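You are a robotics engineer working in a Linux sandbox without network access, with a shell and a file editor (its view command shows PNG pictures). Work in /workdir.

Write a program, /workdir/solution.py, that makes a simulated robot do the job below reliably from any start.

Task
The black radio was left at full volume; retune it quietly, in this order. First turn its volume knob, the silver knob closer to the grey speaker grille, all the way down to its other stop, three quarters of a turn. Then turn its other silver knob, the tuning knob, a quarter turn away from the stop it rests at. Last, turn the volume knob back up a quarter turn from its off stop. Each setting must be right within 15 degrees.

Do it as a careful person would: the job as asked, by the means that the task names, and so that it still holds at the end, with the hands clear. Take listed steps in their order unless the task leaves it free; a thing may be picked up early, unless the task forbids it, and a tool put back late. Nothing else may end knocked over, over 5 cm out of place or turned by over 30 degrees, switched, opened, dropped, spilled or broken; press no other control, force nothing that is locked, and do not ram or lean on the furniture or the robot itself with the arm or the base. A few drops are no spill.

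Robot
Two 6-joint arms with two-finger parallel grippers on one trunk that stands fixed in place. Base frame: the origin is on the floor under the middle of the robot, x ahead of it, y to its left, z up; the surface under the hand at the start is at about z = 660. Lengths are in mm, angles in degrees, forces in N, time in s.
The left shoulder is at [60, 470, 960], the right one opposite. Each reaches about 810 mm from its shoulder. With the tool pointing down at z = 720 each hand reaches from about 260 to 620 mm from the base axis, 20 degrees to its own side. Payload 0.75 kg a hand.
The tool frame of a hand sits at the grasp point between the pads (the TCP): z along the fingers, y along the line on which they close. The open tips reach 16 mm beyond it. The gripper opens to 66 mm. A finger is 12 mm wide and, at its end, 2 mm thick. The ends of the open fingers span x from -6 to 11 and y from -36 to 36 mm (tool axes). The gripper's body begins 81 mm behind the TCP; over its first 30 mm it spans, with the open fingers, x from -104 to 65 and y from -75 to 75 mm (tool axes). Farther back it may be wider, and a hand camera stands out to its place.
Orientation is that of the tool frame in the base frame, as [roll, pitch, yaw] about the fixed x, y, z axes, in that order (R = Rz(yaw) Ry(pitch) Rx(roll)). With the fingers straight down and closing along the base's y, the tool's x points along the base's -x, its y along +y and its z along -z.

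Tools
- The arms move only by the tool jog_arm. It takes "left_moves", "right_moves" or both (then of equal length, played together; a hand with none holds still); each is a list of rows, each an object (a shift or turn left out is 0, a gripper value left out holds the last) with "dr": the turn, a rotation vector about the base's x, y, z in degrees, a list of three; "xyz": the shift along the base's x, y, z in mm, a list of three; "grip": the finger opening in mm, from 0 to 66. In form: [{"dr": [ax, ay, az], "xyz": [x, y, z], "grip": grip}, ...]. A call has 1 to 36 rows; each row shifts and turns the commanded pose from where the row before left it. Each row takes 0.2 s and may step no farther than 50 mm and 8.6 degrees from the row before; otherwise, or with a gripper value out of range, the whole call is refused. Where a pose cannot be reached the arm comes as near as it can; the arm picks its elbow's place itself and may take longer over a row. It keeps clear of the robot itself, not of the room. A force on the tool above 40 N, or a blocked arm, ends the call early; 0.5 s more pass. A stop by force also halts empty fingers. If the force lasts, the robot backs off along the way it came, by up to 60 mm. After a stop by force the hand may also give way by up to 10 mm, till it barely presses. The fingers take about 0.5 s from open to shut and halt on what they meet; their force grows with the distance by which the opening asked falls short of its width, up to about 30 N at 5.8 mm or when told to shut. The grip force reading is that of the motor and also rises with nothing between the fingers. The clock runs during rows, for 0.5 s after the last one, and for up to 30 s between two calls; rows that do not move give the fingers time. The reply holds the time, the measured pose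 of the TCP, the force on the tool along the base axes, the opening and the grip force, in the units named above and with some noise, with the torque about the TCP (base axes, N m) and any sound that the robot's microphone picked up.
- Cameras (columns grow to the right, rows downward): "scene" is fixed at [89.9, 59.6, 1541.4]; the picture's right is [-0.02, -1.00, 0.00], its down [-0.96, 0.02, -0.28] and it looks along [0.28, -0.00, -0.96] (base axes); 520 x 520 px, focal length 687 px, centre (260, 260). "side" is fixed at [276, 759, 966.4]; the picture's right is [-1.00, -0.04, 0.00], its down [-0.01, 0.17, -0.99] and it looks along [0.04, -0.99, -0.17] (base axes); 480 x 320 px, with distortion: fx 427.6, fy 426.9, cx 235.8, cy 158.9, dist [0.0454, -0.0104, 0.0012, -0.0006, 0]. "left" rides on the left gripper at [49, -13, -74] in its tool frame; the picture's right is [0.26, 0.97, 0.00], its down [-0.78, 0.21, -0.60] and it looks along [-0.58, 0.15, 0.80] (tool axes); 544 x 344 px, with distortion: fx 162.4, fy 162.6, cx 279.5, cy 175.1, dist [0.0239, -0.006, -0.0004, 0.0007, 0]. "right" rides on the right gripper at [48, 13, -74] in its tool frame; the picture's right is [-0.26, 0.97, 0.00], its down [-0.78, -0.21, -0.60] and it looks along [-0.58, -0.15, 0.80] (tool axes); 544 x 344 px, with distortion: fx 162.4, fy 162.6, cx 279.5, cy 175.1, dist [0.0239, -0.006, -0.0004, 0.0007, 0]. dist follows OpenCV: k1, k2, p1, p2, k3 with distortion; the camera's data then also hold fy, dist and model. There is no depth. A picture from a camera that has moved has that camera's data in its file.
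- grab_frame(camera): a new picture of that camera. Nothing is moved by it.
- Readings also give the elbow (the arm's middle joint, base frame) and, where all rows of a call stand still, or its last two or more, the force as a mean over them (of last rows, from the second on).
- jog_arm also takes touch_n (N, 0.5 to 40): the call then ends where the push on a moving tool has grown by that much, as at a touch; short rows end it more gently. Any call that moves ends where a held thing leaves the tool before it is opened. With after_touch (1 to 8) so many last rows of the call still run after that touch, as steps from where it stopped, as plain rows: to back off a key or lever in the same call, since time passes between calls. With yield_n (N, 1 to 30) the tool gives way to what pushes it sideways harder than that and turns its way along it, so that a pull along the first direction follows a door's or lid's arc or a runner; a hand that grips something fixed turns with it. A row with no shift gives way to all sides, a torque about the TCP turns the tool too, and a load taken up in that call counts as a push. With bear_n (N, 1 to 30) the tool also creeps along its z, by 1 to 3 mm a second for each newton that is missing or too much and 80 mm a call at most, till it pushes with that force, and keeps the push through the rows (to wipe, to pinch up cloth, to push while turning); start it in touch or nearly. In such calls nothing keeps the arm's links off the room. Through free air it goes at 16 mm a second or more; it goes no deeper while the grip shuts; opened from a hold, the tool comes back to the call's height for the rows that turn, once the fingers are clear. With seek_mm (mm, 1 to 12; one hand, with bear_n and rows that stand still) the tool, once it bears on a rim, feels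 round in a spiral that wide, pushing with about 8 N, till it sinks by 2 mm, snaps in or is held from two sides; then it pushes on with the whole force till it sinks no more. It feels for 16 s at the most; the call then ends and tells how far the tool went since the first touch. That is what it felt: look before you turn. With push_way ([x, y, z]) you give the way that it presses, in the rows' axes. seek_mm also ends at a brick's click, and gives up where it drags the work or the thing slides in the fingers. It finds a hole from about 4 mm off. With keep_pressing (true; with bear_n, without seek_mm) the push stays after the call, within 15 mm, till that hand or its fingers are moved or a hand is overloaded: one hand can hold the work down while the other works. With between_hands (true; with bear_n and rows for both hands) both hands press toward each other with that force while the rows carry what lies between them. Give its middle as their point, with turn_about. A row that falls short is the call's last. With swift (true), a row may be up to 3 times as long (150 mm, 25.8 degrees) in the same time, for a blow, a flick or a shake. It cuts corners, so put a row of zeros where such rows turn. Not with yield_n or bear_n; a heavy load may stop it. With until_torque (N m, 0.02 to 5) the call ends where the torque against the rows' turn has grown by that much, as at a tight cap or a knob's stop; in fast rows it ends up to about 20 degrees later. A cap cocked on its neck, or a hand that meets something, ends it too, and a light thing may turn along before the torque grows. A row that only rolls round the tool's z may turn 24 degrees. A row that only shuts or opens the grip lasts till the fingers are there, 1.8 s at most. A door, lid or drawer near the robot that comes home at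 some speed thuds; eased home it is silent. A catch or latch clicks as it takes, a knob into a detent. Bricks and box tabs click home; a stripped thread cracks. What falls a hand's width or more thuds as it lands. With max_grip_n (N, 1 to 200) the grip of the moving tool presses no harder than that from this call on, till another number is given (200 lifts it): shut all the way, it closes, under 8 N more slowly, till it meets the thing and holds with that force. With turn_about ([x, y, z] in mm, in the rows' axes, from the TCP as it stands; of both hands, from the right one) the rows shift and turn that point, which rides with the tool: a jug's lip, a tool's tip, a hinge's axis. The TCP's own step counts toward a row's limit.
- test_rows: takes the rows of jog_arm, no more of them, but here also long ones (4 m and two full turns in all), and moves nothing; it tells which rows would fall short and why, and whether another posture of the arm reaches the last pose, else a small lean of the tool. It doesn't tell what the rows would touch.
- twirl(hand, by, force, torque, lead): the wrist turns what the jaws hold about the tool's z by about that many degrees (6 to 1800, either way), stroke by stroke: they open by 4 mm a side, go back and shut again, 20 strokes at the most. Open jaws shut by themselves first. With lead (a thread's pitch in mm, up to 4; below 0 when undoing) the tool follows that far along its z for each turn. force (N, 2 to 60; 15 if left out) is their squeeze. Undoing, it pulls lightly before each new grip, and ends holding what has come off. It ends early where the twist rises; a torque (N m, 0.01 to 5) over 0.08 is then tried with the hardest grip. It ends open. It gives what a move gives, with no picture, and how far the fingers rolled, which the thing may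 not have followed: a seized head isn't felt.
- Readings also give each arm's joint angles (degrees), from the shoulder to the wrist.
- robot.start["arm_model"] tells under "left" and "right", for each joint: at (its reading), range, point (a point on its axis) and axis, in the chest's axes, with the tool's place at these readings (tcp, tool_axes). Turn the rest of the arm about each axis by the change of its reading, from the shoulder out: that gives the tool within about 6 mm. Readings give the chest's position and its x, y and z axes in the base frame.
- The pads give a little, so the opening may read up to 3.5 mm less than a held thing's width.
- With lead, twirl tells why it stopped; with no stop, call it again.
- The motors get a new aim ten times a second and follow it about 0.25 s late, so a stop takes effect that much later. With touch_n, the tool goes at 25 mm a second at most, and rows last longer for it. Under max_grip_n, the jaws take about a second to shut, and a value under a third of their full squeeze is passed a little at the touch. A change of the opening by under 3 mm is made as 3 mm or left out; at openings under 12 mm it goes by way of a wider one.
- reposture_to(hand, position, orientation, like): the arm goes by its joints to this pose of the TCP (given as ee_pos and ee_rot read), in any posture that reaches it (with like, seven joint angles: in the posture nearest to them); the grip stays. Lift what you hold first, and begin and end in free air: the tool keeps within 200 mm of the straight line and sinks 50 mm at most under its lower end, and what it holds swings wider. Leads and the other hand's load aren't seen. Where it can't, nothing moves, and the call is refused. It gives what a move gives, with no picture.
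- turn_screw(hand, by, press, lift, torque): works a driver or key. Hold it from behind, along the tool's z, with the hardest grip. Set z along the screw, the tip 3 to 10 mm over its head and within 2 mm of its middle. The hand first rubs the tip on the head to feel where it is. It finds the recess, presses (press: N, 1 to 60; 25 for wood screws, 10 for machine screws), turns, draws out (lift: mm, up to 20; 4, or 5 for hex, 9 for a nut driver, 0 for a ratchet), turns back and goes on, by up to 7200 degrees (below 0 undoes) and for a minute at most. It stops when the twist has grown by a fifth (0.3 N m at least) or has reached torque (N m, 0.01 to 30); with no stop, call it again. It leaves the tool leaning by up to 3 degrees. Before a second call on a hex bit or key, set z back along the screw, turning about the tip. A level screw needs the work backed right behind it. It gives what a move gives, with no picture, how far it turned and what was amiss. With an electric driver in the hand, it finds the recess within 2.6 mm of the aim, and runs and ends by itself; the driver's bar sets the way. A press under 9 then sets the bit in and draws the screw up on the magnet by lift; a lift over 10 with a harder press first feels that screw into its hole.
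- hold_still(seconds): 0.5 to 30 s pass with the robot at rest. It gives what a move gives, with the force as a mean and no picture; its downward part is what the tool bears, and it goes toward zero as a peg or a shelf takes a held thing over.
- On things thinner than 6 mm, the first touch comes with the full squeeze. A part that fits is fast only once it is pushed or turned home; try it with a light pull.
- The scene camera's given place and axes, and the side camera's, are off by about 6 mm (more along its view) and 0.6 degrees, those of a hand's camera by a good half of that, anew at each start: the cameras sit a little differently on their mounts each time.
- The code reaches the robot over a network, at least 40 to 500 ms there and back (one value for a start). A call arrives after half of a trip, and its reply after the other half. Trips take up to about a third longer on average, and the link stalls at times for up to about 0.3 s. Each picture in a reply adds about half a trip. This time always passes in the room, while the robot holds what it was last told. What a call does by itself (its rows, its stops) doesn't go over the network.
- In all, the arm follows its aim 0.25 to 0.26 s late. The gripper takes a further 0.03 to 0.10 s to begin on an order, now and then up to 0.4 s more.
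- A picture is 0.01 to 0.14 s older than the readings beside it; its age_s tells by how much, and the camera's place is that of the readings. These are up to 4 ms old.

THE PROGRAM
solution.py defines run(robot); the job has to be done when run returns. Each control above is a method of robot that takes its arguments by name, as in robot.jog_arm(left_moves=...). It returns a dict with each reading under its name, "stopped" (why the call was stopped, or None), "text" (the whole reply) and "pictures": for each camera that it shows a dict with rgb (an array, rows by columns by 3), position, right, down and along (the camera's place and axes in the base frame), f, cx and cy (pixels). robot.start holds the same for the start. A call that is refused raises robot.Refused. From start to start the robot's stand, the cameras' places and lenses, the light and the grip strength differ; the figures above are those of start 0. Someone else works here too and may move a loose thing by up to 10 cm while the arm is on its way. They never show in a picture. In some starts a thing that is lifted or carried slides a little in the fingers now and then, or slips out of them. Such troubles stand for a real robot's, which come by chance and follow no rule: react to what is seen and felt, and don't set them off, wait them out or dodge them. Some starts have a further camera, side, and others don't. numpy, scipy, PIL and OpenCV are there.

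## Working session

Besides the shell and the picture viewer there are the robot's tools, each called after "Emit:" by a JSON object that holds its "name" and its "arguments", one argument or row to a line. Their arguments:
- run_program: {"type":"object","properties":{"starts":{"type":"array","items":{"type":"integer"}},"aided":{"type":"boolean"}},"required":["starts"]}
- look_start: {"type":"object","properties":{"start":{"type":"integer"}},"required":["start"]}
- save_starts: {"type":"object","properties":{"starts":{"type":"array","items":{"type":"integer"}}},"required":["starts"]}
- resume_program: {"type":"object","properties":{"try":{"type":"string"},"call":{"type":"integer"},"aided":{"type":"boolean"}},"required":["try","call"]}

Start 0 reads:
t: 0.0
left_ee_pos: [441.5, 247.4, 943.4]
left_ee_rot: [179.6, -0.5, 179.9]
left_ft_force: [-0.1, 0.3, -0.7]
left_torque: [-0.01, -0.04, -0.01]
left_gripper_width: 66.0
left_grasp_force: 0.0
left_joint angles: [30.3, 19.2, 0.0, 86.3, -0.1, 75.1, 30.1]
left_elbow: [193.9, 392.0, 1224.0]
right_ee_pos: [388.8, -152.7, 912.0]
right_ee_rot: [-179.5, -0.3, -179.9]
right_ft_force: [-0.3, -0.9, -0.1]
right_torque: [0.02, -0.01, 0.02]
right_gripper_width: 66.0
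right_grasp_force: 0.1
right_joint angles: [44.0, 23.8, 0.0, 85.4, -0.1, 71.4, 43.9]
right_elbow: [185.9, -348.0, 1210.1]
chest position: [0.1, 0.1, 960.0]
chest axes: [[1.0, -0.0002, 0.0], [0.0002, 1.0, 0.0], [0.0, 0.0, 1.0]]
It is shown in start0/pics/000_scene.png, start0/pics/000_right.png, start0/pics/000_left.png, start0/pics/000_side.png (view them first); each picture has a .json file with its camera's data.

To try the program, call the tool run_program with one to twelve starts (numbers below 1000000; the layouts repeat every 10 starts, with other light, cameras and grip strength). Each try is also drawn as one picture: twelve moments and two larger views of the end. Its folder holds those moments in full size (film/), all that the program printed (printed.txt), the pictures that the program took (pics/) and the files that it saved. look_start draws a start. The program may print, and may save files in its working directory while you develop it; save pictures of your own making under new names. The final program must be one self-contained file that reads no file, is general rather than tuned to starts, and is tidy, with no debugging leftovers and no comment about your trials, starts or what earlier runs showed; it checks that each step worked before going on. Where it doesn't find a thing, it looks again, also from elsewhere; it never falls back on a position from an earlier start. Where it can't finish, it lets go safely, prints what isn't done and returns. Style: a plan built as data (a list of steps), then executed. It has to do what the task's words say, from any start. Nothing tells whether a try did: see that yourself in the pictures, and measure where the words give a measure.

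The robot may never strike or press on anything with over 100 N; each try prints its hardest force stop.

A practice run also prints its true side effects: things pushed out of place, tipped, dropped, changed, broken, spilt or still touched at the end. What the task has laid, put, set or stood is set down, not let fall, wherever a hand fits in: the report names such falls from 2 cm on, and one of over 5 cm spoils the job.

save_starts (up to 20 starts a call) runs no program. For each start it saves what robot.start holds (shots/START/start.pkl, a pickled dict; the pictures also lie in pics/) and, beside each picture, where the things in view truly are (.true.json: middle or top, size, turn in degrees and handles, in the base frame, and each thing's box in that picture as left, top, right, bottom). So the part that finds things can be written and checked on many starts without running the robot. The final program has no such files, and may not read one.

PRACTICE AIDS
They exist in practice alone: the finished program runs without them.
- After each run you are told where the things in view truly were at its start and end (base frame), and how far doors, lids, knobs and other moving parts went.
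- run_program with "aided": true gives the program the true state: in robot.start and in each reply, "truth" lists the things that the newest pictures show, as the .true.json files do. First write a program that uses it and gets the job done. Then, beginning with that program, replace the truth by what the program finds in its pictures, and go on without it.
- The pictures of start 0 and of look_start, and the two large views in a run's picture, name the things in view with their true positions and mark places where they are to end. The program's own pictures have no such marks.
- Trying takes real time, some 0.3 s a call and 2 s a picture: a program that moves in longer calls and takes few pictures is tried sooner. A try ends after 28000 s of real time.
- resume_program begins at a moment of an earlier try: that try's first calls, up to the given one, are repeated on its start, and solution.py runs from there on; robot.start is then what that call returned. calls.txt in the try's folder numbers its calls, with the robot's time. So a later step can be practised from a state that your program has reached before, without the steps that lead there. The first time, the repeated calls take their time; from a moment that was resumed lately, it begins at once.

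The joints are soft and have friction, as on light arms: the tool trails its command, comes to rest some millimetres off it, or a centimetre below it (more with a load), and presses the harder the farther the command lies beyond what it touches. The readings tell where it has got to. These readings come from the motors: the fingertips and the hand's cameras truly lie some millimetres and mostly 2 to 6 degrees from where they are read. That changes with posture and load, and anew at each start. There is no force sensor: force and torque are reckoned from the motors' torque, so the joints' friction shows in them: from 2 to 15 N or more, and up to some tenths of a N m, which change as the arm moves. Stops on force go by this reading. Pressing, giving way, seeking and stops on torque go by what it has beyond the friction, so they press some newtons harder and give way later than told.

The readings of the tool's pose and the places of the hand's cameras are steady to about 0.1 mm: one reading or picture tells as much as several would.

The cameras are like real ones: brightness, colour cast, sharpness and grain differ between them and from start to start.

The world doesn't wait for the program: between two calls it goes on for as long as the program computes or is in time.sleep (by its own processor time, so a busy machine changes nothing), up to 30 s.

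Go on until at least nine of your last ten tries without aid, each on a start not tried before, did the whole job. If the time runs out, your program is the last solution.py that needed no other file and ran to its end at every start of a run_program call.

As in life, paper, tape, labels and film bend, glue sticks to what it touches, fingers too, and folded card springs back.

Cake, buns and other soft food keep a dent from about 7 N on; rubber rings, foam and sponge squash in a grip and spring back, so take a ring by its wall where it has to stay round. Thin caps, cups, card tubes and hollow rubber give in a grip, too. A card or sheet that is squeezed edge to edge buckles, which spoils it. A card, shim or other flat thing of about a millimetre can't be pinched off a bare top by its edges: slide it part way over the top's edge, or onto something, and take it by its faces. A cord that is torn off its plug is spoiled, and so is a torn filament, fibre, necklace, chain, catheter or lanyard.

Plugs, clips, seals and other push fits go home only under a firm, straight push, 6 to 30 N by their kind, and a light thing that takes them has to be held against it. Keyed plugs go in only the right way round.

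```bash
cd /workdir; ls -laR . | head -50; cat start0/pics/*.json; python3 -c "import cv2, scipy, numpy; print(cv2.__version__, scipy.__version__, numpy.__version__)"; nproc; free -g
```

```text
.:
total 16
drwxr-xr-x  4 agent agent 4096 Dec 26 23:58 .
drwxr-xr-x 22 root  root  4096 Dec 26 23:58 ..
drwxr-xr-x  2 agent agent 4096 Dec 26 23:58 pics
drwxr-xr-x  3 agent agent 4096 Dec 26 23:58 start0

./pics:
total 8
drwxr-xr-x 2 agent agent 4096 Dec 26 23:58 .
drwxr-xr-x 4 agent agent 4096 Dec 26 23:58 ..

./start0:
total 12
drwxr-xr-x 3 agent agent 4096 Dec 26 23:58 .
drwxr-xr-x 4 agent agent 4096 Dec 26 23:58 ..
drwxr-xr-x 2 agent agent 4096 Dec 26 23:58 pics

./start0/pics:
total 980
drwxr-xr-x 2 agent agent   4096 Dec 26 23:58 .
drwxr-xr-x 3 agent agent   4096 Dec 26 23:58 ..
-rw-r--r-- 1 agent agent    273 Jan  1  1970 000_left.json
-rw-r--r-- 1 agent agent 243317 Jan  1  1970 000_left.png
-rw-r--r-- 1 agent agent    275 Jan  1  1970 000_right.json
-rw-r--r-- 1 agent agent 232361 Jan  1  1970 000_right.png
-rw-r--r-- 1 agent agent    192 Jan  1  1970 000_scene.json
-rw-r--r-- 1 agent agent 272768 Jan  1  1970 000_scene.png
-rw-r--r-- 1 agent agent    273 Jan  1  1970 000_side.json
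-rw-r--r-- 1 agent agent 222869 Jan  1  1970 000_side.png
{"position": [393.2, 234.0, 1017.4], "right": [-0.2548, 0.967, 0.0103], "down": [0.7822, 0.1999, 0.5902], "along": [0.5686, 0.1584, -0.8072], "f": 162.4, "cx": 279.5, "cy": 175.1, "fy": 162.6, "dist": [0.0239, -0.006, -0.0004, 0.0007, 0], "model": "radial", "age_s": 0.119}{"position": [340.7, -138.6, 986.2], "right": [0.254, 0.9672, -0.0091], "down": [0.7802, -0.1993, 0.5928], "along": [0.5716, -0.1577, -0.8052], "f": 162.4, "cx": 279.5, "cy": 175.1, "fy": 162.6, "dist": [0.0239, -0.006, -0.0004, 0.0007, 0], "model": "radial", "age_s": 0.131}{"position": [89.9, 59.6, 1541.4], "right": [-0.0159, -0.9999, 0.0], "down": [-0.9584, 0.0152, -0.285], "along": [0.285, -0.0045, -0.9585], "f": 686.6, "cx": 260.0, "cy": 260.0, "age_s": 0.13}{"position": [276.0, 759.0, 966.4], "right": [-0.9993, -0.0367, 0.0], "down": [-0.0061, 0.1668, -0.986], "along": [0.0362, -0.9853, -0.1669], "f": 427.6, "cx": 235.8, "cy": 158.9, "fy": 426.9, "dist": [0.0454, -0.0104, 0.0012, -0.0006, 0], "model": "radial", "age_s": 0.11}4.12.0 1.16.1 2.3.5
2
               total        used        free      shared  buff/cache   available
Mem:               3           0           3           0           0           3
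Swap:              0           0           0
```

View /workdir/start0/pics/000_scene.png

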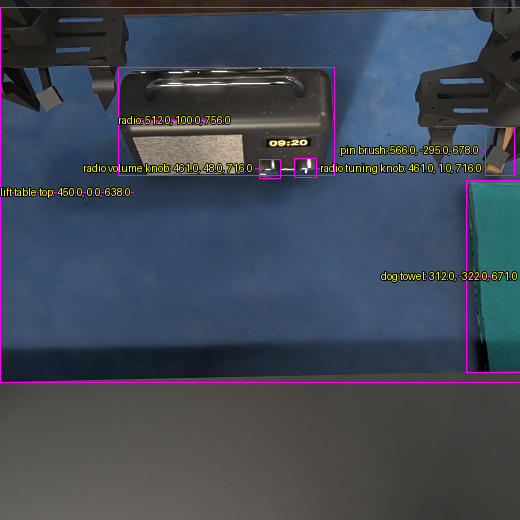

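View /workdir/start0/pics/000_right.png

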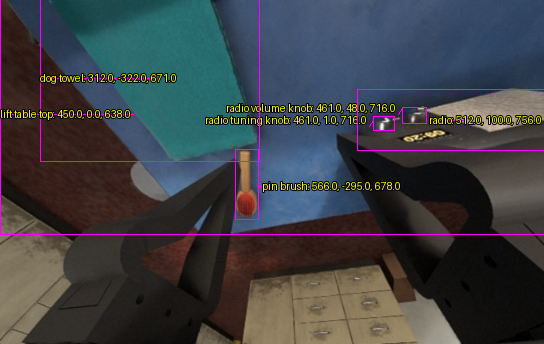

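View /workdir/start0/pics/000_left.png

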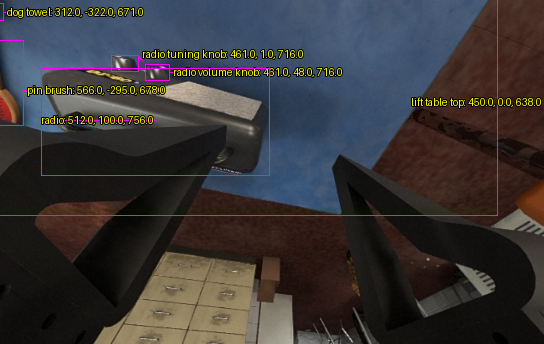

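View /workdir/start0/pics/000_side.png

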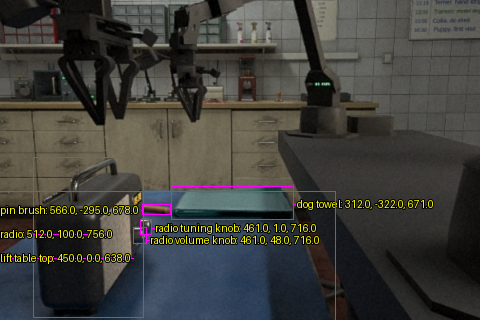

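Emit:
{"name": "save_starts", "arguments": {
  "starts": [0,1,2,3,4,5,6,7,8,9,10,11,12,13,14,15,16,17,18,19]
}}

```text
shots/0: start.pkl, pics/000_scene.true.json, pics/000_right.true.json, pics/000_left.true.json, pics/000_side.true.json
shots/1: start.pkl, pics/000_scene.true.json, pics/000_right.true.json, pics/000_left.true.json, pics/000_side.true.json
shots/2: start.pkl, pics/000_scene.true.json, pics/000_right.true.json, pics/000_left.true.json, pics/000_side.true.json
shots/3: start.pkl, pics/000_scene.true.json, pics/000_right.true.json, pics/000_left.true.json, pics/000_side.true.json
shots/4: start.pkl, pics/000_scene.true.json, pics/000_right.true.json, pics/000_left.true.json, pics/000_side.true.json
shots/5: start.pkl, pics/000_scene.true.json, pics/000_right.true.json, pics/000_left.true.json, pics/000_side.true.json
shots/6: start.pkl, pics/000_scene.true.json, pics/000_right.true.json, pics/000_left.true.json, pics/000_side.true.json
shots/7: start.pkl, pics/000_scene.true.json, pics/000_right.true.json, pics/000_left.true.json, pics/000_side.true.json
shots/8: start.pkl, pics/000_scene.true.json, pics/000_right.true.json, pics/000_left.true.json, pics/000_side.true.json
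shots/9: start.pkl, pics/000_scene.true.json, pics/000_right.true.json, pics/000_left.true.json, pics/000_side.true.json
shots/10: start.pkl, pics/000_scene.true.json, pics/000_right.true.json, pics/000_left.true.json, pics/000_side.true.json
shots/11: start.pkl, pics/000_scene.true.json, pics/000_right.true.json, pics/000_left.true.json, pics/000_side.true.json
shots/12: start.pkl, pics/000_scene.true.json, pics/000_right.true.json, pics/000_left.true.json, pics/000_side.true.json
shots/13: start.pkl, pics/000_scene.true.json, pics/000_right.true.json, pics/000_left.true.json, pics/000_side.true.json
shots/14: start.pkl, pics/000_scene.true.json, pics/000_right.true.json, pics/000_left.true.json, pics/000_side.true.json
shots/15: start.pkl, pics/000_scene.true.json, pics/000_right.true.json, pics/000_left.true.json, pics/000_side.true.json
shots/16: start.pkl, pics/000_scene.true.json, pics/000_right.true.json, pics/000_left.true.json, pics/000_side.true.json
shots/17: start.pkl, pics/000_scene.true.json, pics/000_right.true.json, pics/000_left.true.json, pics/000_side.true.json
shots/18: start.pkl, pics/000_scene.true.json, pics/000_right.true.json, pics/000_left.true.json, pics/000_side.true.json
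shots/19: start.pkl, pics/000_scene.true.json, pics/000_right.true.json, pics/000_left.true.json, pics/000_side.true.json
```

```bash
cd /workdir; ls -R shots/0 shots/1; cat shots/0/pics/000_scene.true.json; echo; python3 -c "
import pickle
d=pickle.load(open('shots/0/start.pkl','rb'))
for k,v in d.items():
    if k=='pictures':
        for c,p in v.items():
            print(c,{a:(b if a!='rgb' else b.shape) for a,b in p.items()})
    else: print(k,':',v)
"
```

```text
shots/0:
pics
start.pkl

shots/0/pics:
000_left.json
000_left.png
000_left.true.json
000_right.json
000_right.png
000_right.true.json
000_scene.json
000_scene.png
000_scene.true.json
000_side.json
000_side.png
000_side.true.json

shots/1:
pics
start.pkl

shots/1/pics:
000_left.json
000_left.png
000_left.true.json
000_right.json
000_right.png
000_right.true.json
000_scene.json
000_scene.png
000_scene.true.json
000_side.json
000_side.png
000_side.true.json
{"time_s": 0.0, "things": [{"name": "radio volume knob", "centre": [461.0, 48.0, 716.0], "handles": [[459.0, 48.0, 716.0]], "moves": "turns", "axis": [1.0, 0.0, 0.0], "pivot": [469.0, 48.0, 716.0], "now": 270.0, "shut_open": [0.0, 270.0], "box": [259, 159, 280, 178]}, {"name": "radio tuning knob", "centre": [461.0, 1.0, 716.0], "handles": [[459.0, 1.0, 716.0]], "moves": "turns", "axis": [1.0, 0.0, 0.0], "pivot": [469.0, 1.0, 716.0], "now": 0.0, "shut_open": [0.0, 270.0], "box": [294, 158, 316, 177]}, {"name": "radio", "centre": [512.0, 100.0, 756.0], "size": [260.0, 86.0, 192.0], "yaw": -90.0, "tilt": 0, "foot_top_z": [660.0, 852.0], "handles": [[512.0, 100.0, 844.0]], "box": [118, 67, 334, 175]}, {"name": "dog towel", "centre": [312.0, -322.0, 671.0], "corners": [[446.0, -420.0, 671.0], [453.0, -223.0, 674.0], [172.0, -221.0, 663.0], [175.0, -421.0, 663.0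]], "top_z": 693.0, "own_corners": [[172.0, -221.0, 663.0], [170.0, -229.0, 669.0], [166.0, -235.0, 675.0], [185.0, -220.0, 680.0]], "lies_open": 0.26, "box": [466, 180, 520, 372]}, {"name": "lift table top", "centre": [450.0, 0.0, 638.0], "moves": "slides", "axis": [0.0, 0.0, 1.0], "now": -0.0, "shut_open": [0.0, 300.0], "box": [0, 7, 520, 382]}, {"name": "pin brush", "centre": [566.0, -295.0, 678.0], "size": [211.0, 60.0, 37.0], "yaw": -20.0, "tilt": 0, "foot_top_z": [660.0, 697.0], "box": [485, 127, 514, 175]}]}
stopped : None
text : t: 0.0
left_ee_pos: [441.5, 247.4, 943.4]
left_ee_rot: [179.6, -0.5, 179.9]
left_ft_force: [-0.1, 0.3, -0.7]
left_torque: [-0.01, -0.04, -0.01]
left_gripper_width: 66.0
left_grasp_force: 0.0
left_joint angles: [30.3, 19.2, 0.0, 86.3, -0.1, 75.1, 30.1]
left_elbow: [193.9, 392.0, 1224.0]
right_ee_pos: [388.8, -152.7, 912.0]
right_ee_rot: [-179.5, -0.3, -179.9]
right_ft_force: [-0.3, -0.9, -0.1]
right_torque: [0.02, -0.01, 0.02]
right_gripper_width: 66.0
right_grasp_force: 0.1
right_joint angles: [44.0, 23.8, 0.0, 85.4, -0.1, 71.4, 43.9]
right_elbow: [185.9, -348.0, 1210.1]
chest position: [0.1, 0.1, 960.0]
chest axes: [[1.0, -0.0002, 0.0], [0.0002, 1.0, 0.0], [0.0, 0.0, 1.0]]
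t : 0.0
left_ee_pos : [441.5, 247.4, 943.4]
left_ee_rot : [179.6, -0.5, 179.9]
left_ft_force : [-0.1, 0.3, -0.7]
left_torque : [-0.01, -0.04, -0.01]
left_gripper_width : 66.0
left_grasp_force : 0.0
left_joint angles : [30.3, 19.2, 0.0, 86.3, -0.1, 75.1, 30.1]
left_elbow : [193.9, 392.0, 1224.0]
right_ee_pos : [388.8, -152.7, 912.0]
right_ee_rot : [-179.5, -0.3, -179.9]
right_ft_force : [-0.3, -0.9, -0.1]
right_torque : [0.02, -0.01, 0.02]
right_gripper_width : 66.0
right_grasp_force : 0.1
right_joint angles : [44.0, 23.8, 0.0, 85.4, -0.1, 71.4, 43.9]
right_elbow : [185.9, -348.0, 1210.1]
chest position : [0.1, 0.1, 960.0]
chest axes : [[1.0, -0.0002, 0.0], [0.0002, 1.0, 0.0], [0.0, 0.0, 1.0]]
scene {'position': array([  89.9,   59.6, 1541.4]), 'right': array([-0.0159, -0.9999,  0.    ]), 'down': array([-0.9584,  0.0152, -0.285 ]), 'along': array([ 0.285 , -0.0045, -0.9585]), 'f': 686.6, 'cx': 260.0, 'cy': 260.0, 'age_s': 0.13, 'rgb': (520, 520, 3)}
right {'position': array([ 340.7, -138.6,  986.2]), 'right': array([ 0.254 ,  0.9672, -0.0091]), 'down': array([ 0.7802, -0.1993,  0.5928]), 'along': array([ 0.5716, -0.1577, -0.8052]), 'f': 162.4, 'cx': 279.5, 'cy': 175.1, 'fy': 162.6, 'dist': array([ 0.0239, -0.006 , -0.0004,  0.0007,  0.    ]), 'model': 'radial', 'age_s': 0.131, 'rgb': (344, 544, 3)}
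left {'position': array([ 393.2,  234. , 1017.4]), 'right': array([-0.2548,  0.967 ,  0.0103]), 'down': array([0.7822, 0.1999, 0.5902]), 'along': array([ 0.5686,  0.1584, -0.8072]), 'f': 162.4, 'cx': 279.5, 'cy': 175.1, 'fy': 162.6, 'dist': array([ 0.0239, -0.006 , -0.0004,  0.0007,  0.    ]), 'model': 'radial', 'age_s': 0.119, 'rgb': (344, 544, 3)}
side {'position': array([276. , 759. , 966.4]), 'right': array([-0.9993, -0.0367,  0.    ]), 'down': array([-0.0061,  0.1668, -0.986 ]), 'along': array([ 0.0362, -0.9853, -0.1669]), 'f': 427.6, 'cx': 235.8, 'cy': 158.9, 'fy': 426.9, 'dist': array([ 0.0454, -0.0104,  0.0012, -0.0006,  0.    ]), 'model': 'radial', 'age_s': 0.11, 'rgb': (320, 480, 3)}
arm_model : {'left': {'at': [30.27, 19.22, 0.0, 86.35, -0.07, 75.14, 30.14], 'range': [[-175.0, 175.0], [-104.0, 70.0], [0.0, 0.0], [2.0, 178.0], [-175.0, 175.0], [-105.0, 126.0], [-175.0, 175.0]], 'point': [[60.0, 470.0, -48.0], [60.0, 470.0, 0.0], [60.0, 470.0, 0.0], [193.9, 391.9, 263.7], [360.2, 294.7, 210.0], [443.4, 246.2, 183.1], [442.4, 246.9, 78.4]], 'axis': [[0.0, 0.0, -1.0], [0.5041, 0.8636, 0.0], [0.0, 0.0, 0.0], [0.5041, 0.8636, 0.0], [-0.8319, 0.4856, 0.2684], [0.5044, 0.8635, 0.0011], [0.0101, -0.0072, 0.9999]], 'slides': [False, False, False, False, False, False, False], 'tcp': [441.5, 247.6, -16.6], 'tool_axes': [[-1.0, 0.0018, 0.0093], [0.0018, 1.0, 0.0072], [-0.0093, 0.0072, -0.9999]]}, 'right': {'at': [43.99, 23.82, 0.0, 85.37, -0.07, 71.4, 43.88], 'range': [[-175.0, 175.0], [-104.0, 70.0], [0.0, 0.0], [2.0, 178.0], [-175.0, 175.0], [-105.0, 126.0], [-175.0, 175.0]], 'point': [[60.0, -470.0, -48.0], [60.0, -470.0, 0.0], [60.0, -470.0, 0.0], [186.4, -348.0, 250.4], [322.3, -216.8, 184.6], [390.2, -151.2, 151.8], [389.5, -152.1, 47.0]], 'axis': [[0.0, 0.0, 1.0], [-0.6945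, 0.7195, 0.0], [0.0, 0.0, 0.0], [-0.6945, 0.7195, 0.0], [0.6795, 0.6559, -0.3288], [-0.6948, 0.7192, -0.0011], [-0.0067, -0.008, -0.9999]], 'slides': [False, False, False, False, False, False, False], 'tcp': [388.9, -152.8, -48.0], 'tool_axes': [[-1.0, -0.0015, 0.0059], [-0.0016, 1.0, -0.008], [-0.0059, -0.008, -1.0]]}}
```

```bash
cd /workdir; mkdir -p dev; cat > dev/mont.py <<'E'
import pickle, numpy as np, cv2, sys
def mont(ims, cols):
    h=max(i.shape[0] for i in ims); w=max(i.shape[1] for i in ims)
    rows=(len(ims)+cols-1)//cols
    o=np.zeros((rows*h,cols*w,3),np.uint8)
    for k,i in enumerate(ims):
        o[k//cols*h:k//cols*h+i.shape[0],k%cols*w:k%cols*w+i.shape[1]]=i
    return o
if __name__=='__main__':
    for name,rng in (('a',range(0,6)),('b',range(6,12)),('c',range(12,20))):
        ims=[]
        for s in rng:
            d=pickle.load(open(f'shots/{s}/start.pkl','rb'))
            i=d['pictures']['scene']['rgb'][...,::-1].copy()
            cv2.putText(i,str(s),(5,25),0,0.8,(0,255,255),2)
            ims.append(i)
        cv2.imwrite(f'dev/scene_{name}.png',mont(ims,3))
E
python3 dev/mont.py
```

```text
(no output)
```

View /workdir/dev/scene_a.png

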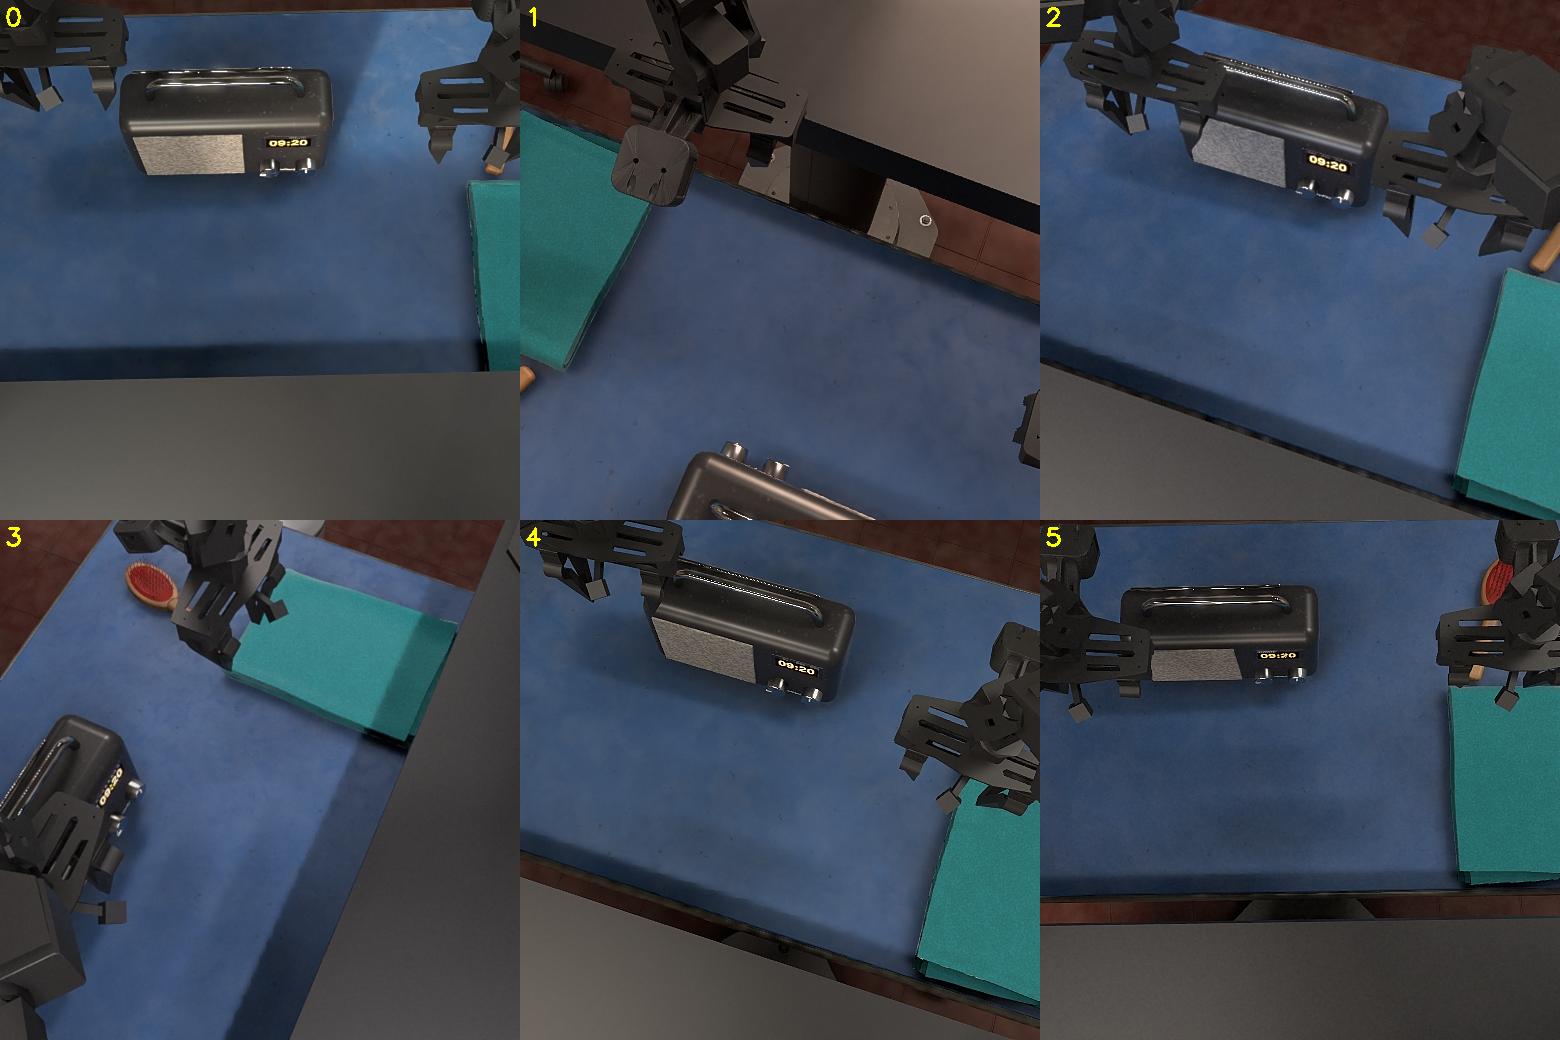

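View /workdir/dev/scene_b.png

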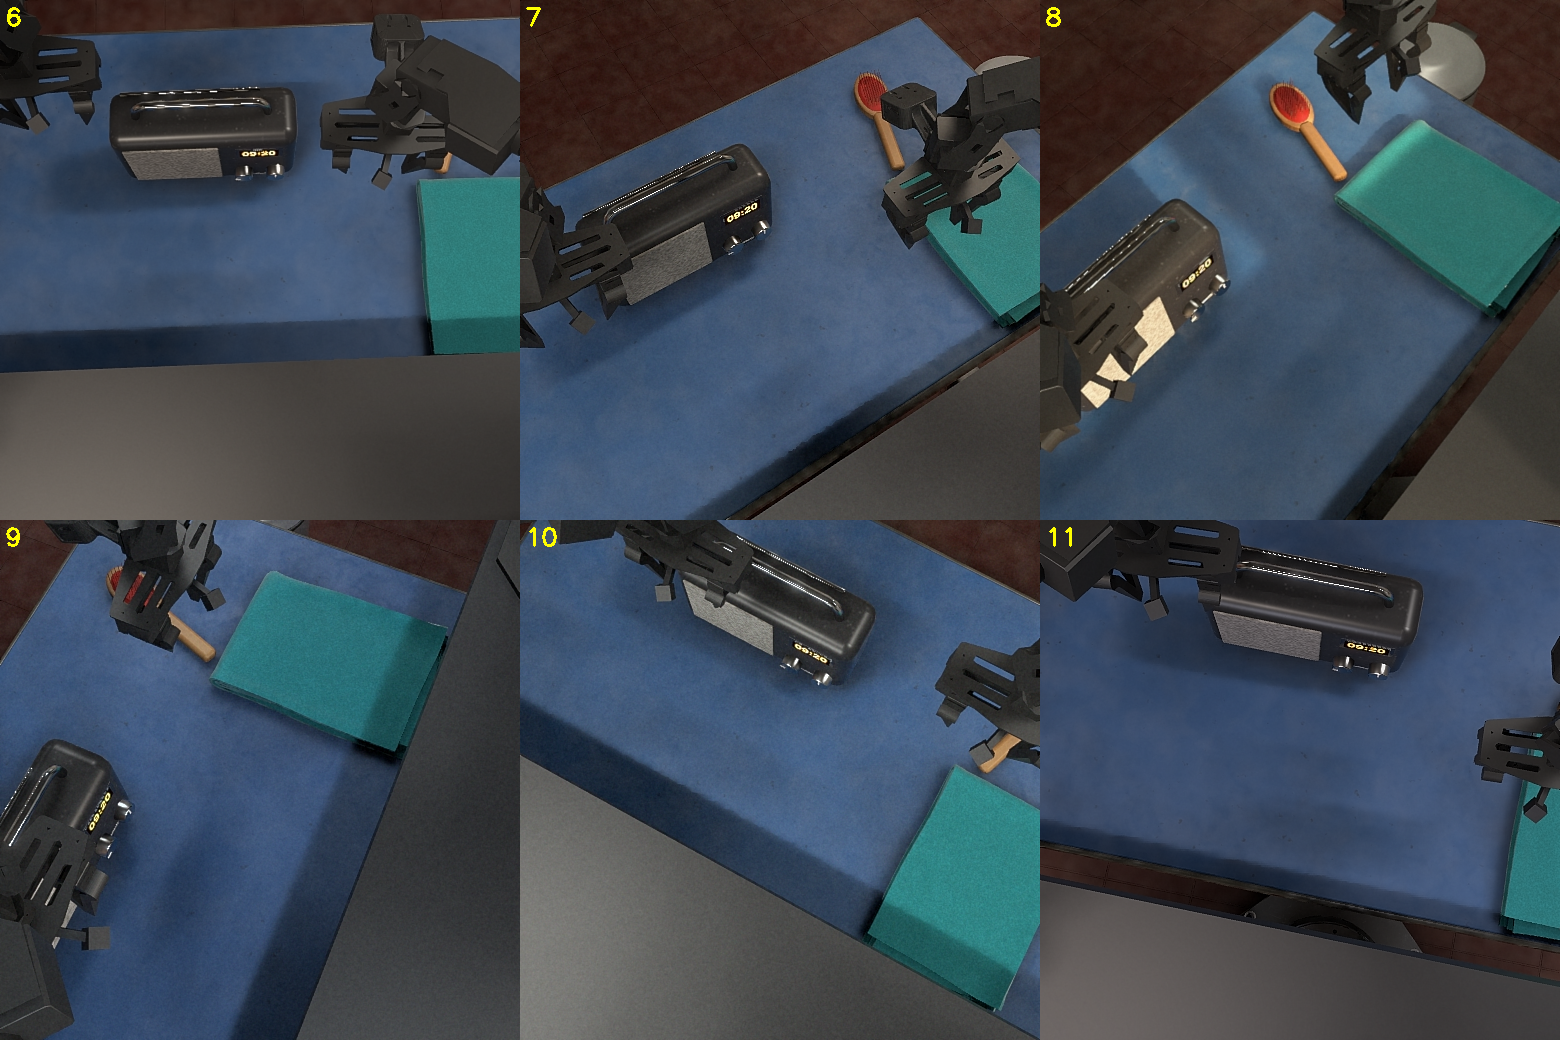

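```bash
cd /workdir; python3 -c "
import pickle, json, glob
for s in range(20):
    d=pickle.load(open(f'shots/{s}/start.pkl','rb'))
    T={}
    for f in glob.glob(f'shots/{s}/pics/*.true.json'):
        for t in json.load(open(f))['things']: T[t['name']]=t
    print('==',s,list(d['pictures']),'L',d['left_ee_pos'],'R',d['right_ee_pos'],'chest',d['chest position'], 'scene',d['pictures']['scene']['position'],d['pictures']['scene']['f'])
    for n,t in T.items():
        if 'radio' in n: print('   ',n,{k:v for k,v in t.items() if k not in('name','box','handles','moves','tilt','foot_top_z')})
    if s<10: print('   ',[(n,t['centre'],t.get('size')) for n,t in T.items() if 'radio' not in n])
"
```

```text
== 0 ['scene', 'right', 'left', 'side'] L [441.5, 247.4, 943.4] R [388.8, -152.7, 912.0] chest [0.1, 0.1, 960.0] scene [  89.9   59.6 1541.4] 686.6
    radio volume knob {'centre': [461.0, 48.0, 716.0], 'axis': [1.0, 0.0, 0.0], 'pivot': [469.0, 48.0, 716.0], 'now': 270.0, 'shut_open': [0.0, 270.0]}
    radio tuning knob {'centre': [461.0, 1.0, 716.0], 'axis': [1.0, 0.0, 0.0], 'pivot': [469.0, 1.0, 716.0], 'now': 0.0, 'shut_open': [0.0, 270.0]}
    radio {'centre': [512.0, 100.0, 756.0], 'size': [260.0, 86.0, 192.0], 'yaw': -90.0}
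    [('dog towel', [312.0, -322.0, 671.0], None), ('lift table top', [450.0, 0.0, 638.0], None), ('pin brush', [566.0, -295.0, 678.0], [211.0, 60.0, 37.0])]
== 1 ['scene', 'right', 'left', 'side'] L [413.6, 314.2, 928.3] R [283.0, -59.6, 933.4] chest [-0.0, 0.1, 960.0] scene [ 521.9  106.7 1493.3] 710.7
    radio volume knob {'centre': [511.0, 98.0, 716.0], 'axis': [1.0, 0.0, 0.0], 'pivot': [519.0, 98.0, 716.0], 'now': 270.0, 'shut_open': [0.0, 270.0]}
    radio tuning knob {'centre': [511.0, 51.0, 716.0], 'axis': [1.0, 0.0, 0.0], 'pivot': [519.0, 51.0, 716.0], 'now': 0.0, 'shut_open': [0.0, 270.0]}
    radio {'centre': [562.0, 150.0, 756.0], 'size': [260.0, 86.0, 192.0], 'yaw': -90.0}
    [('dog towel', [362.0, -272.0, 671.0], None), ('lift table top', [500.0, 50.0, 638.0], None)]
== 2 ['scene', 'right', 'left', 'side'] L [442.1, 190.7, 868.6] R [397.8, -125.8, 911.0] chest [0.2, -0.2, 960.0] scene [  85.1  -89.1 1455.4] 678.6
    radio volume knob {'centre': [511.0, 48.0, 716.0], 'axis': [1.0, 0.0, 0.0], 'pivot': [519.0, 48.0, 716.0], 'now': 270.0, 'shut_open': [0.0, 270.0]}
    radio tuning knob {'centre': [511.0, 1.0, 716.0], 'axis': [1.0, 0.0, 0.0], 'pivot': [519.0, 1.0, 716.0], 'now': 0.0, 'shut_open': [0.0, 270.0]}
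    radio {'centre': [562.0, 100.0, 756.0], 'size': [260.0, 86.0, 192.0], 'yaw': -90.0}
    [('lift table top', [500.0, 0.0, 638.0], None), ('dog towel', [362.0, -322.0, 671.0], None), ('pin brush', [616.0, -295.0, 678.0], [211.0, 60.0, 37.0])]
== 3 ['scene', 'right', 'left', 'side'] L [374.7, 184.9, 927.0] R [389.2, -150.2, 883.6] chest [-0.2, -0.1, 960.1] scene [ 182.4  217.9 1474.1] 672.0
    radio volume knob {'centre': [461.0, 48.0, 716.0], 'axis': [1.0, 0.0, 0.0], 'pivot': [469.0, 48.0, 716.0], 'now': 270.0, 'shut_open': [0.0, 270.0]}
    radio tuning knob {'centre': [461.0, 1.0, 716.0], 'axis': [1.0, 0.0, 0.0], 'pivot': [469.0, 1.0, 716.0], 'now': 0.0, 'shut_open': [0.0, 270.0]}
    radio {'centre': [512.0, 100.0, 756.0], 'size': [260.0, 86.0, 192.0], 'yaw': -90.0}
    [('dog towel', [312.0, -322.0, 671.0], None), ('lift table top', [450.0, 0.0, 638.0], None), ('pin brush', [566.0, -295.0, 678.0], [211.0, 60.0, 37.0])]
== 4 ['scene', 'right', 'left', 'side'] L [485.3, 257.4, 900.9] R [398.0, -125.8, 882.5] chest [-0.0, -0.1, 960.2] scene [ 174.2  -29.4 1518.7] 661.6
    radio volume knob {'centre': [511.0, 98.0, 716.0], 'axis': [1.0, 0.0, 0.0], 'pivot': [519.0, 98.0, 716.0], 'now': 270.0, 'shut_open': [0.0, 270.0]}
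    radio tuning knob {'centre': [511.0, 51.0, 716.0], 'axis': [1.0, 0.0, 0.0], 'pivot': [519.0, 51.0, 716.0], 'now': 0.0, 'shut_open': [0.0, 270.0]}
    radio {'centre': [562.0, 150.0, 756.0], 'size': [260.0, 86.0, 192.0], 'yaw': -90.0}
    [('dog towel', [362.0, -272.0, 671.0], None), ('lift table top', [500.0, 50.0, 638.0], None), ('pin brush', [616.0, -245.0, 678.0], [211.0, 60.0, 37.0])]
== 5 ['scene', 'right', 'left', 'side'] L [431.1, 214.6, 913.9] R [430.6, -210.4, 920.3] chest [0.0, 0.0, 960.0] scene [ 216.6   -5.3 1528.2] 605.3
    radio volume knob {'centre': [511.0, 48.0, 716.0], 'axis': [1.0, 0.0, 0.0], 'pivot': [519.0, 48.0, 716.0], 'now': 270.0, 'shut_open': [0.0, 270.0]}
    radio tuning knob {'centre': [511.0, 1.0, 716.0], 'axis': [1.0, 0.0, 0.0], 'pivot': [519.0, 1.0, 716.0], 'now': 0.0, 'shut_open': [0.0, 270.0]}
    radio {'centre': [562.0, 100.0, 756.0], 'size': [260.0, 86.0, 192.0], 'yaw': -90.0}
    [('dog towel', [362.0, -322.0, 671.0], None), ('pin brush', [616.0, -295.0, 678.0], [211.0, 60.0, 37.0]), ('lift table top', [500.0, 0.0, 638.0], None)]
== 6 ['scene', 'right', 'left', 'side'] L [459.9, 256.9, 936.3] R [401.9, -113.2, 899.7] chest [0.1, 0.0, 960.1] scene [ 156.    33.8 1552.1] 595.9
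    radio volume knob {'centre': [461.0, 48.0, 716.0], 'axis': [1.0, 0.0, 0.0], 'pivot': [469.0, 48.0, 716.0], 'now': 270.0, 'shut_open': [0.0, 270.0]}
    radio tuning knob {'centre': [461.0, 1.0, 716.0], 'axis': [1.0, 0.0, 0.0], 'pivot': [469.0, 1.0, 716.0], 'now': 0.0, 'shut_open': [0.0, 270.0]}
    radio {'centre': [512.0, 100.0, 756.0], 'size': [260.0, 86.0, 192.0], 'yaw': -90.0}
    [('lift table top', [450.0, 0.0, 638.0], None), ('dog towel', [312.0, -322.0, 671.0], None), ('pin brush', [566.0, -295.0, 678.0], [211.0, 60.0, 37.0])]
== 7 ['scene', 'right', 'left', 'side'] L [427.0, 317.0, 893.5] R [341.4, -90.1, 857.3] chest [-0.2, 0.2, 959.9] scene [ 117.2  259.4 1469.7] 603.1
    radio volume knob {'centre': [511.0, 98.0, 716.0], 'axis': [1.0, 0.0, 0.0], 'pivot': [519.0, 98.0, 716.0], 'now': 270.0, 'shut_open': [0.0, 270.0]}
    radio tuning knob {'centre': [511.0, 51.0, 716.0], 'axis': [1.0, 0.0, 0.0], 'pivot': [519.0, 51.0, 716.0], 'now': 0.0, 'shut_open': [0.0, 270.0]}
    radio {'centre': [562.0, 150.0, 756.0], 'size': [260.0, 86.0, 192.0], 'yaw': -90.0}
    [('dog towel', [362.0, -272.0, 671.0], None), ('lift table top', [500.0, 50.0, 638.0], None), ('pin brush', [616.0, -245.0, 678.0], [211.0, 60.0, 37.0])]
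== 8 ['scene', 'right', 'left', 'side'] L [449.8, 209.8, 883.9] R [464.1, -225.8, 915.3] chest [-0.1, -0.0, 960.0] scene [ 175.1  223.5 1497.8] 675.5
    radio volume knob {'centre': [511.0, 48.0, 716.0], 'axis': [1.0, 0.0, 0.0], 'pivot': [519.0, 48.0, 716.0], 'now': 270.0, 'shut_open': [0.0, 270.0]}
    radio tuning knob {'centre': [511.0, 1.0, 716.0], 'axis': [1.0, 0.0, 0.0], 'pivot': [519.0, 1.0, 716.0], 'now': 0.0, 'shut_open': [0.0, 270.0]}
    radio {'centre': [562.0, 100.0, 756.0], 'size': [260.0, 86.0, 192.0], 'yaw': -90.0}
    [('dog towel', [362.0, -322.0, 671.0], None), ('pin brush', [616.0, -295.0, 678.0], [211.0, 60.0, 37.0]), ('lift table top', [500.0, 0.0, 638.0], None)]
== 9 ['scene', 'right', 'left', 'side'] L [383.6, 165.7, 943.6] R [455.3, -181.1, 888.9] chest [-0.1, 0.2, 960.0] scene [ 210.2  171.8 1515.9] 690.7
    radio volume knob {'centre': [461.0, 48.0, 716.0], 'axis': [1.0, 0.0, 0.0], 'pivot': [469.0, 48.0, 716.0], 'now': 270.0, 'shut_open': [0.0, 270.0]}
    radio tuning knob {'centre': [461.0, 1.0, 716.0], 'axis': [1.0, 0.0, 0.0], 'pivot': [469.0, 1.0, 716.0], 'now': 0.0, 'shut_open': [0.0, 270.0]}
    radio {'centre': [512.0, 100.0, 756.0], 'size': [260.0, 86.0, 192.0], 'yaw': -90.0}
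    [('pin brush', [566.0, -295.0, 678.0], [211.0, 60.0, 37.0]), ('dog towel', [312.0, -322.0, 671.0], None), ('lift table top', [450.0, 0.0, 638.0], None)]
== 10 ['scene', 'right', 'left', 'side'] L [445.6, 174.4, 870.8] R [426.6, -185.6, 934.2] chest [0.1, -0.1, 960.2] scene [ 210.9  -66.3 1534. ] 612.3
    radio volume knob {'centre': [461.0, 48.0, 716.0], 'axis': [1.0, 0.0, 0.0], 'pivot': [469.0, 48.0, 716.0], 'now': 270.0, 'shut_open': [0.0, 270.0]}
    radio tuning knob {'centre': [461.0, 1.0, 716.0], 'axis': [1.0, 0.0, 0.0], 'pivot': [469.0, 1.0, 716.0], 'now': 0.0, 'shut_open': [0.0, 270.0]}
    radio {'centre': [512.0, 100.0, 756.0], 'size': [260.0, 86.0, 192.0], 'yaw': -90.0}
== 11 ['scene', 'right', 'left', 'side'] L [486.5, 280.0, 919.0] R [398.4, -123.5, 847.9] chest [0.0, 0.2, 960.1] scene [ 243.4  107.4 1547.2] 665.8
    radio volume knob {'centre': [511.0, 98.0, 716.0], 'axis': [1.0, 0.0, 0.0], 'pivot': [519.0, 98.0, 716.0], 'now': 270.0, 'shut_open': [0.0, 270.0]}
    radio tuning knob {'centre': [511.0, 51.0, 716.0], 'axis': [1.0, 0.0, 0.0], 'pivot': [519.0, 51.0, 716.0], 'now': 0.0, 'shut_open': [0.0, 270.0]}
    radio {'centre': [562.0, 150.0, 756.0], 'size': [260.0, 86.0, 192.0], 'yaw': -90.0}
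== 12 ['scene', 'right', 'left', 'side'] L [442.6, 189.5, 891.2] R [443.6, -185.8, 900.6] chest [-0.1, -0.0, 959.9] scene [ 183.5   28.8 1499.9] 657.2
    radio volume knob {'centre': [511.0, 48.0, 716.0], 'axis': [1.0, 0.0, 0.0], 'pivot': [519.0, 48.0, 716.0], 'now': 270.0, 'shut_open': [0.0, 270.0]}
    radio tuning knob {'centre': [511.0, 1.0, 716.0], 'axis': [1.0, 0.0, 0.0], 'pivot': [519.0, 1.0, 716.0], 'now': 0.0, 'shut_open': [0.0, 270.0]}
    radio {'centre': [562.0, 100.0, 756.0], 'size': [260.0, 86.0, 192.0], 'yaw': -90.0}
== 13 ['scene', 'right', 'left', 'side'] L [404.9, 211.5, 913.2] R [397.0, -131.6, 939.8] chest [-0.0, -0.0, 959.9] scene [ 203.    59.5 1514.2] 542.2
    radio volume knob {'centre': [461.0, 48.0, 716.0], 'axis': [1.0, 0.0, 0.0], 'pivot': [469.0, 48.0, 716.0], 'now': 270.0, 'shut_open': [0.0, 270.0]}
    radio tuning knob {'centre': [461.0, 1.0, 716.0], 'axis': [1.0, 0.0, 0.0], 'pivot': [469.0, 1.0, 716.0], 'now': 0.0, 'shut_open': [0.0, 270.0]}
    radio {'centre': [512.0, 100.0, 756.0], 'size': [260.0, 86.0, 192.0], 'yaw': -90.0}
== 14 ['scene', 'right', 'left', 'side'] L [463.7, 344.2, 875.9] R [283.1, -60.7, 943.5] chest [-0.0, 0.2, 960.1] scene [ 144.3   55.1 1502.2] 651.7
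    radio volume knob {'centre': [511.0, 98.0, 716.0], 'axis': [1.0, 0.0, 0.0], 'pivot': [519.0, 98.0, 716.0], 'now': 270.0, 'shut_open': [0.0, 270.0]}
    radio tuning knob {'centre': [511.0, 51.0, 716.0], 'axis': [1.0, 0.0, 0.0], 'pivot': [519.0, 51.0, 716.0], 'now': 0.0, 'shut_open': [0.0, 270.0]}
    radio {'centre': [562.0, 150.0, 756.0], 'size': [260.0, 86.0, 192.0], 'yaw': -90.0}
== 15 ['scene', 'right', 'left', 'side'] L [504.1, 302.2, 879.9] R [387.2, -155.9, 883.2] chest [-0.0, 0.0, 960.1] scene [ 205.4  -66.7 1557.1] 645.7
    radio volume knob {'centre': [511.0, 48.0, 716.0], 'axis': [1.0, 0.0, 0.0], 'pivot': [519.0, 48.0, 716.0], 'now': 270.0, 'shut_open': [0.0, 270.0]}
    radio tuning knob {'centre': [511.0, 1.0, 716.0], 'axis': [1.0, 0.0, 0.0], 'pivot': [519.0, 1.0, 716.0], 'now': 0.0, 'shut_open': [0.0, 270.0]}
    radio {'centre': [562.0, 100.0, 756.0], 'size': [260.0, 86.0, 192.0], 'yaw': -90.0}
== 16 ['scene', 'right', 'left', 'side'] L [512.5, 296.1, 860.4] R [402.3, -112.2, 939.5] chest [-0.2, -0.0, 960.0] scene [ 105.8   77.6 1553.3] 657.8
    radio volume knob {'centre': [461.0, 48.0, 716.0], 'axis': [1.0, 0.0, 0.0], 'pivot': [469.0, 48.0, 716.0], 'now': 270.0, 'shut_open': [0.0, 270.0]}
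    radio tuning knob {'centre': [461.0, 1.0, 716.0], 'axis': [1.0, 0.0, 0.0], 'pivot': [469.0, 1.0, 716.0], 'now': 0.0, 'shut_open': [0.0, 270.0]}
    radio {'centre': [512.0, 100.0, 756.0], 'size': [260.0, 86.0, 192.0], 'yaw': -90.0}
== 17 ['scene', 'right', 'left', 'side'] L [437.9, 332.6, 868.0] R [393.3, -139.5, 880.7] chest [-0.0, 0.2, 960.0] scene [ 112.4   77.6 1513.3] 631.8
    radio volume knob {'centre': [511.0, 98.0, 716.0], 'axis': [1.0, 0.0, 0.0], 'pivot': [519.0, 98.0, 716.0], 'now': 270.0, 'shut_open': [0.0, 270.0]}
    radio tuning knob {'centre': [511.0, 51.0, 716.0], 'axis': [1.0, 0.0, 0.0], 'pivot': [519.0, 51.0, 716.0], 'now': 0.0, 'shut_open': [0.0, 270.0]}
    radio {'centre': [562.0, 150.0, 756.0], 'size': [260.0, 86.0, 192.0], 'yaw': -90.0}
== 18 ['scene', 'right', 'left', 'side'] L [389.2, 152.5, 942.4] R [394.5, -137.6, 938.3] chest [0.0, 0.1, 960.0] scene [ 181.7 -148.1 1480.8] 714.3
    radio volume knob {'centre': [511.0, 48.0, 716.0], 'axis': [1.0, 0.0, 0.0], 'pivot': [519.0, 48.0, 716.0], 'now': 270.0, 'shut_open': [0.0, 270.0]}
    radio tuning knob {'centre': [511.0, 1.0, 716.0], 'axis': [1.0, 0.0, 0.0], 'pivot': [519.0, 1.0, 716.0], 'now': 0.0, 'shut_open': [0.0, 270.0]}
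    radio {'centre': [562.0, 100.0, 756.0], 'size': [260.0, 86.0, 192.0], 'yaw': -90.0}
== 19 ['scene', 'right', 'left', 'side'] L [429.9, 217.6, 917.5] R [399.5, -122.1, 941.9] chest [-0.0, -0.2, 959.9] scene [ 104.6  236.5 1481.1] 619.9
    radio volume knob {'centre': [461.0, 48.0, 716.0], 'axis': [1.0, 0.0, 0.0], 'pivot': [469.0, 48.0, 716.0], 'now': 270.0, 'shut_open': [0.0, 270.0]}
    radio tuning knob {'centre': [461.0, 1.0, 716.0], 'axis': [1.0, 0.0, 0.0], 'pivot': [469.0, 1.0, 716.0], 'now': 0.0, 'shut_open': [0.0, 270.0]}
    radio {'centre': [512.0, 100.0, 756.0], 'size': [260.0, 86.0, 192.0], 'yaw': -90.0}
```

```bash
cd /workdir; cat > dev/m2.py <<'E'
import pickle, numpy as np, cv2, json
from mont import mont
ims=[]
for s in range(20):
    d=pickle.load(open(f'../shots/{s}/start.pkl','rb'))
    T={t['name']:t for t in json.load(open(f'../shots/{s}/pics/000_scene.true.json'))['things']}
    i=d['pictures']['scene']['rgb'][...,::-1].copy()
    i=cv2.copyMakeBorder(i,60,60,60,60,0)
    try:
        b=T['radio volume knob']['box'];c=T['radio tuning knob']['box']
    except KeyError:
        print(s,'no');continue
    x=(b[0]+c[2])//2+60;y=(b[1]+c[3])//2+60
    ims.append(cv2.resize(i[y-40:y+40,x-50:x+50],None,fx=3.5,fy=3.5,interpolation=cv2.INTER_CUBIC))
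cv2.imwrite('z.png',mont(ims,4))
ims=[]
for s in range(9):
    d=pickle.load(open(f'../shots/{s}/start.pkl','rb'))
    ims.append(d['pictures']['side']['rgb'][...,::-1].copy())
    print(s,[(c,p['rgb'].shape,p['f']) for c,p in d['pictures'].items()],d['pictures']['side']['position'])
cv2.imwrite('side.png',mont(ims,3))
E
cd dev; python3 m2.py
```

```text
0 [('scene', (520, 520, 3), 686.6), ('right', (344, 544, 3), 162.4), ('left', (344, 544, 3), 162.4), ('side', (320, 480, 3), 427.6)] [276.  759.  966.4]
1 [('scene', (520, 520, 3), 710.7), ('right', (344, 544, 3), 162.4), ('left', (344, 544, 3), 162.4), ('side', (320, 480, 3), 427.6)] [ 134.   756.3 1031. ]
2 [('scene', (520, 520, 3), 678.6), ('right', (344, 544, 3), 162.4), ('left', (344, 544, 3), 162.4), ('side', (320, 480, 3), 427.6)] [ 536.8 -576.3 1023.4]
3 [('scene', (520, 520, 3), 672.0), ('right', (344, 544, 3), 162.4), ('left', (344, 544, 3), 162.4), ('side', (320, 480, 3), 427.6)] [-384.7  705.5 1204.4]
4 [('scene', (520, 520, 3), 661.6), ('right', (344, 544, 3), 162.4), ('left', (344, 544, 3), 162.4), ('side', (320, 480, 3), 427.6)] [ 246.4  722.5 1081.6]
5 [('scene', (520, 520, 3), 605.3), ('right', (344, 544, 3), 162.4), ('left', (344, 544, 3), 162.4), ('side', (320, 480, 3), 427.6)] [ 555.6 -643.7  957.3]
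6 [('scene', (520, 520, 3), 595.9), ('right', (344, 544, 3), 162.4), ('left', (344, 544, 3), 162.4), ('side', (320, 480, 3), 427.6)] [ 272.9 -625.9 1021.7]
7 [('scene', (520, 520, 3), 603.1), ('right', (344, 544, 3), 162.4), ('left', (344, 544, 3), 162.4), ('side', (320, 480, 3), 427.6)] [ 323.   775.4 1005. ]
8 [('scene', (520, 520, 3), 675.5), ('right', (344, 544, 3), 162.4), ('left', (344, 544, 3), 162.4), ('side', (320, 480, 3), 427.6)] [-176.8  449.9 1051.8]
```

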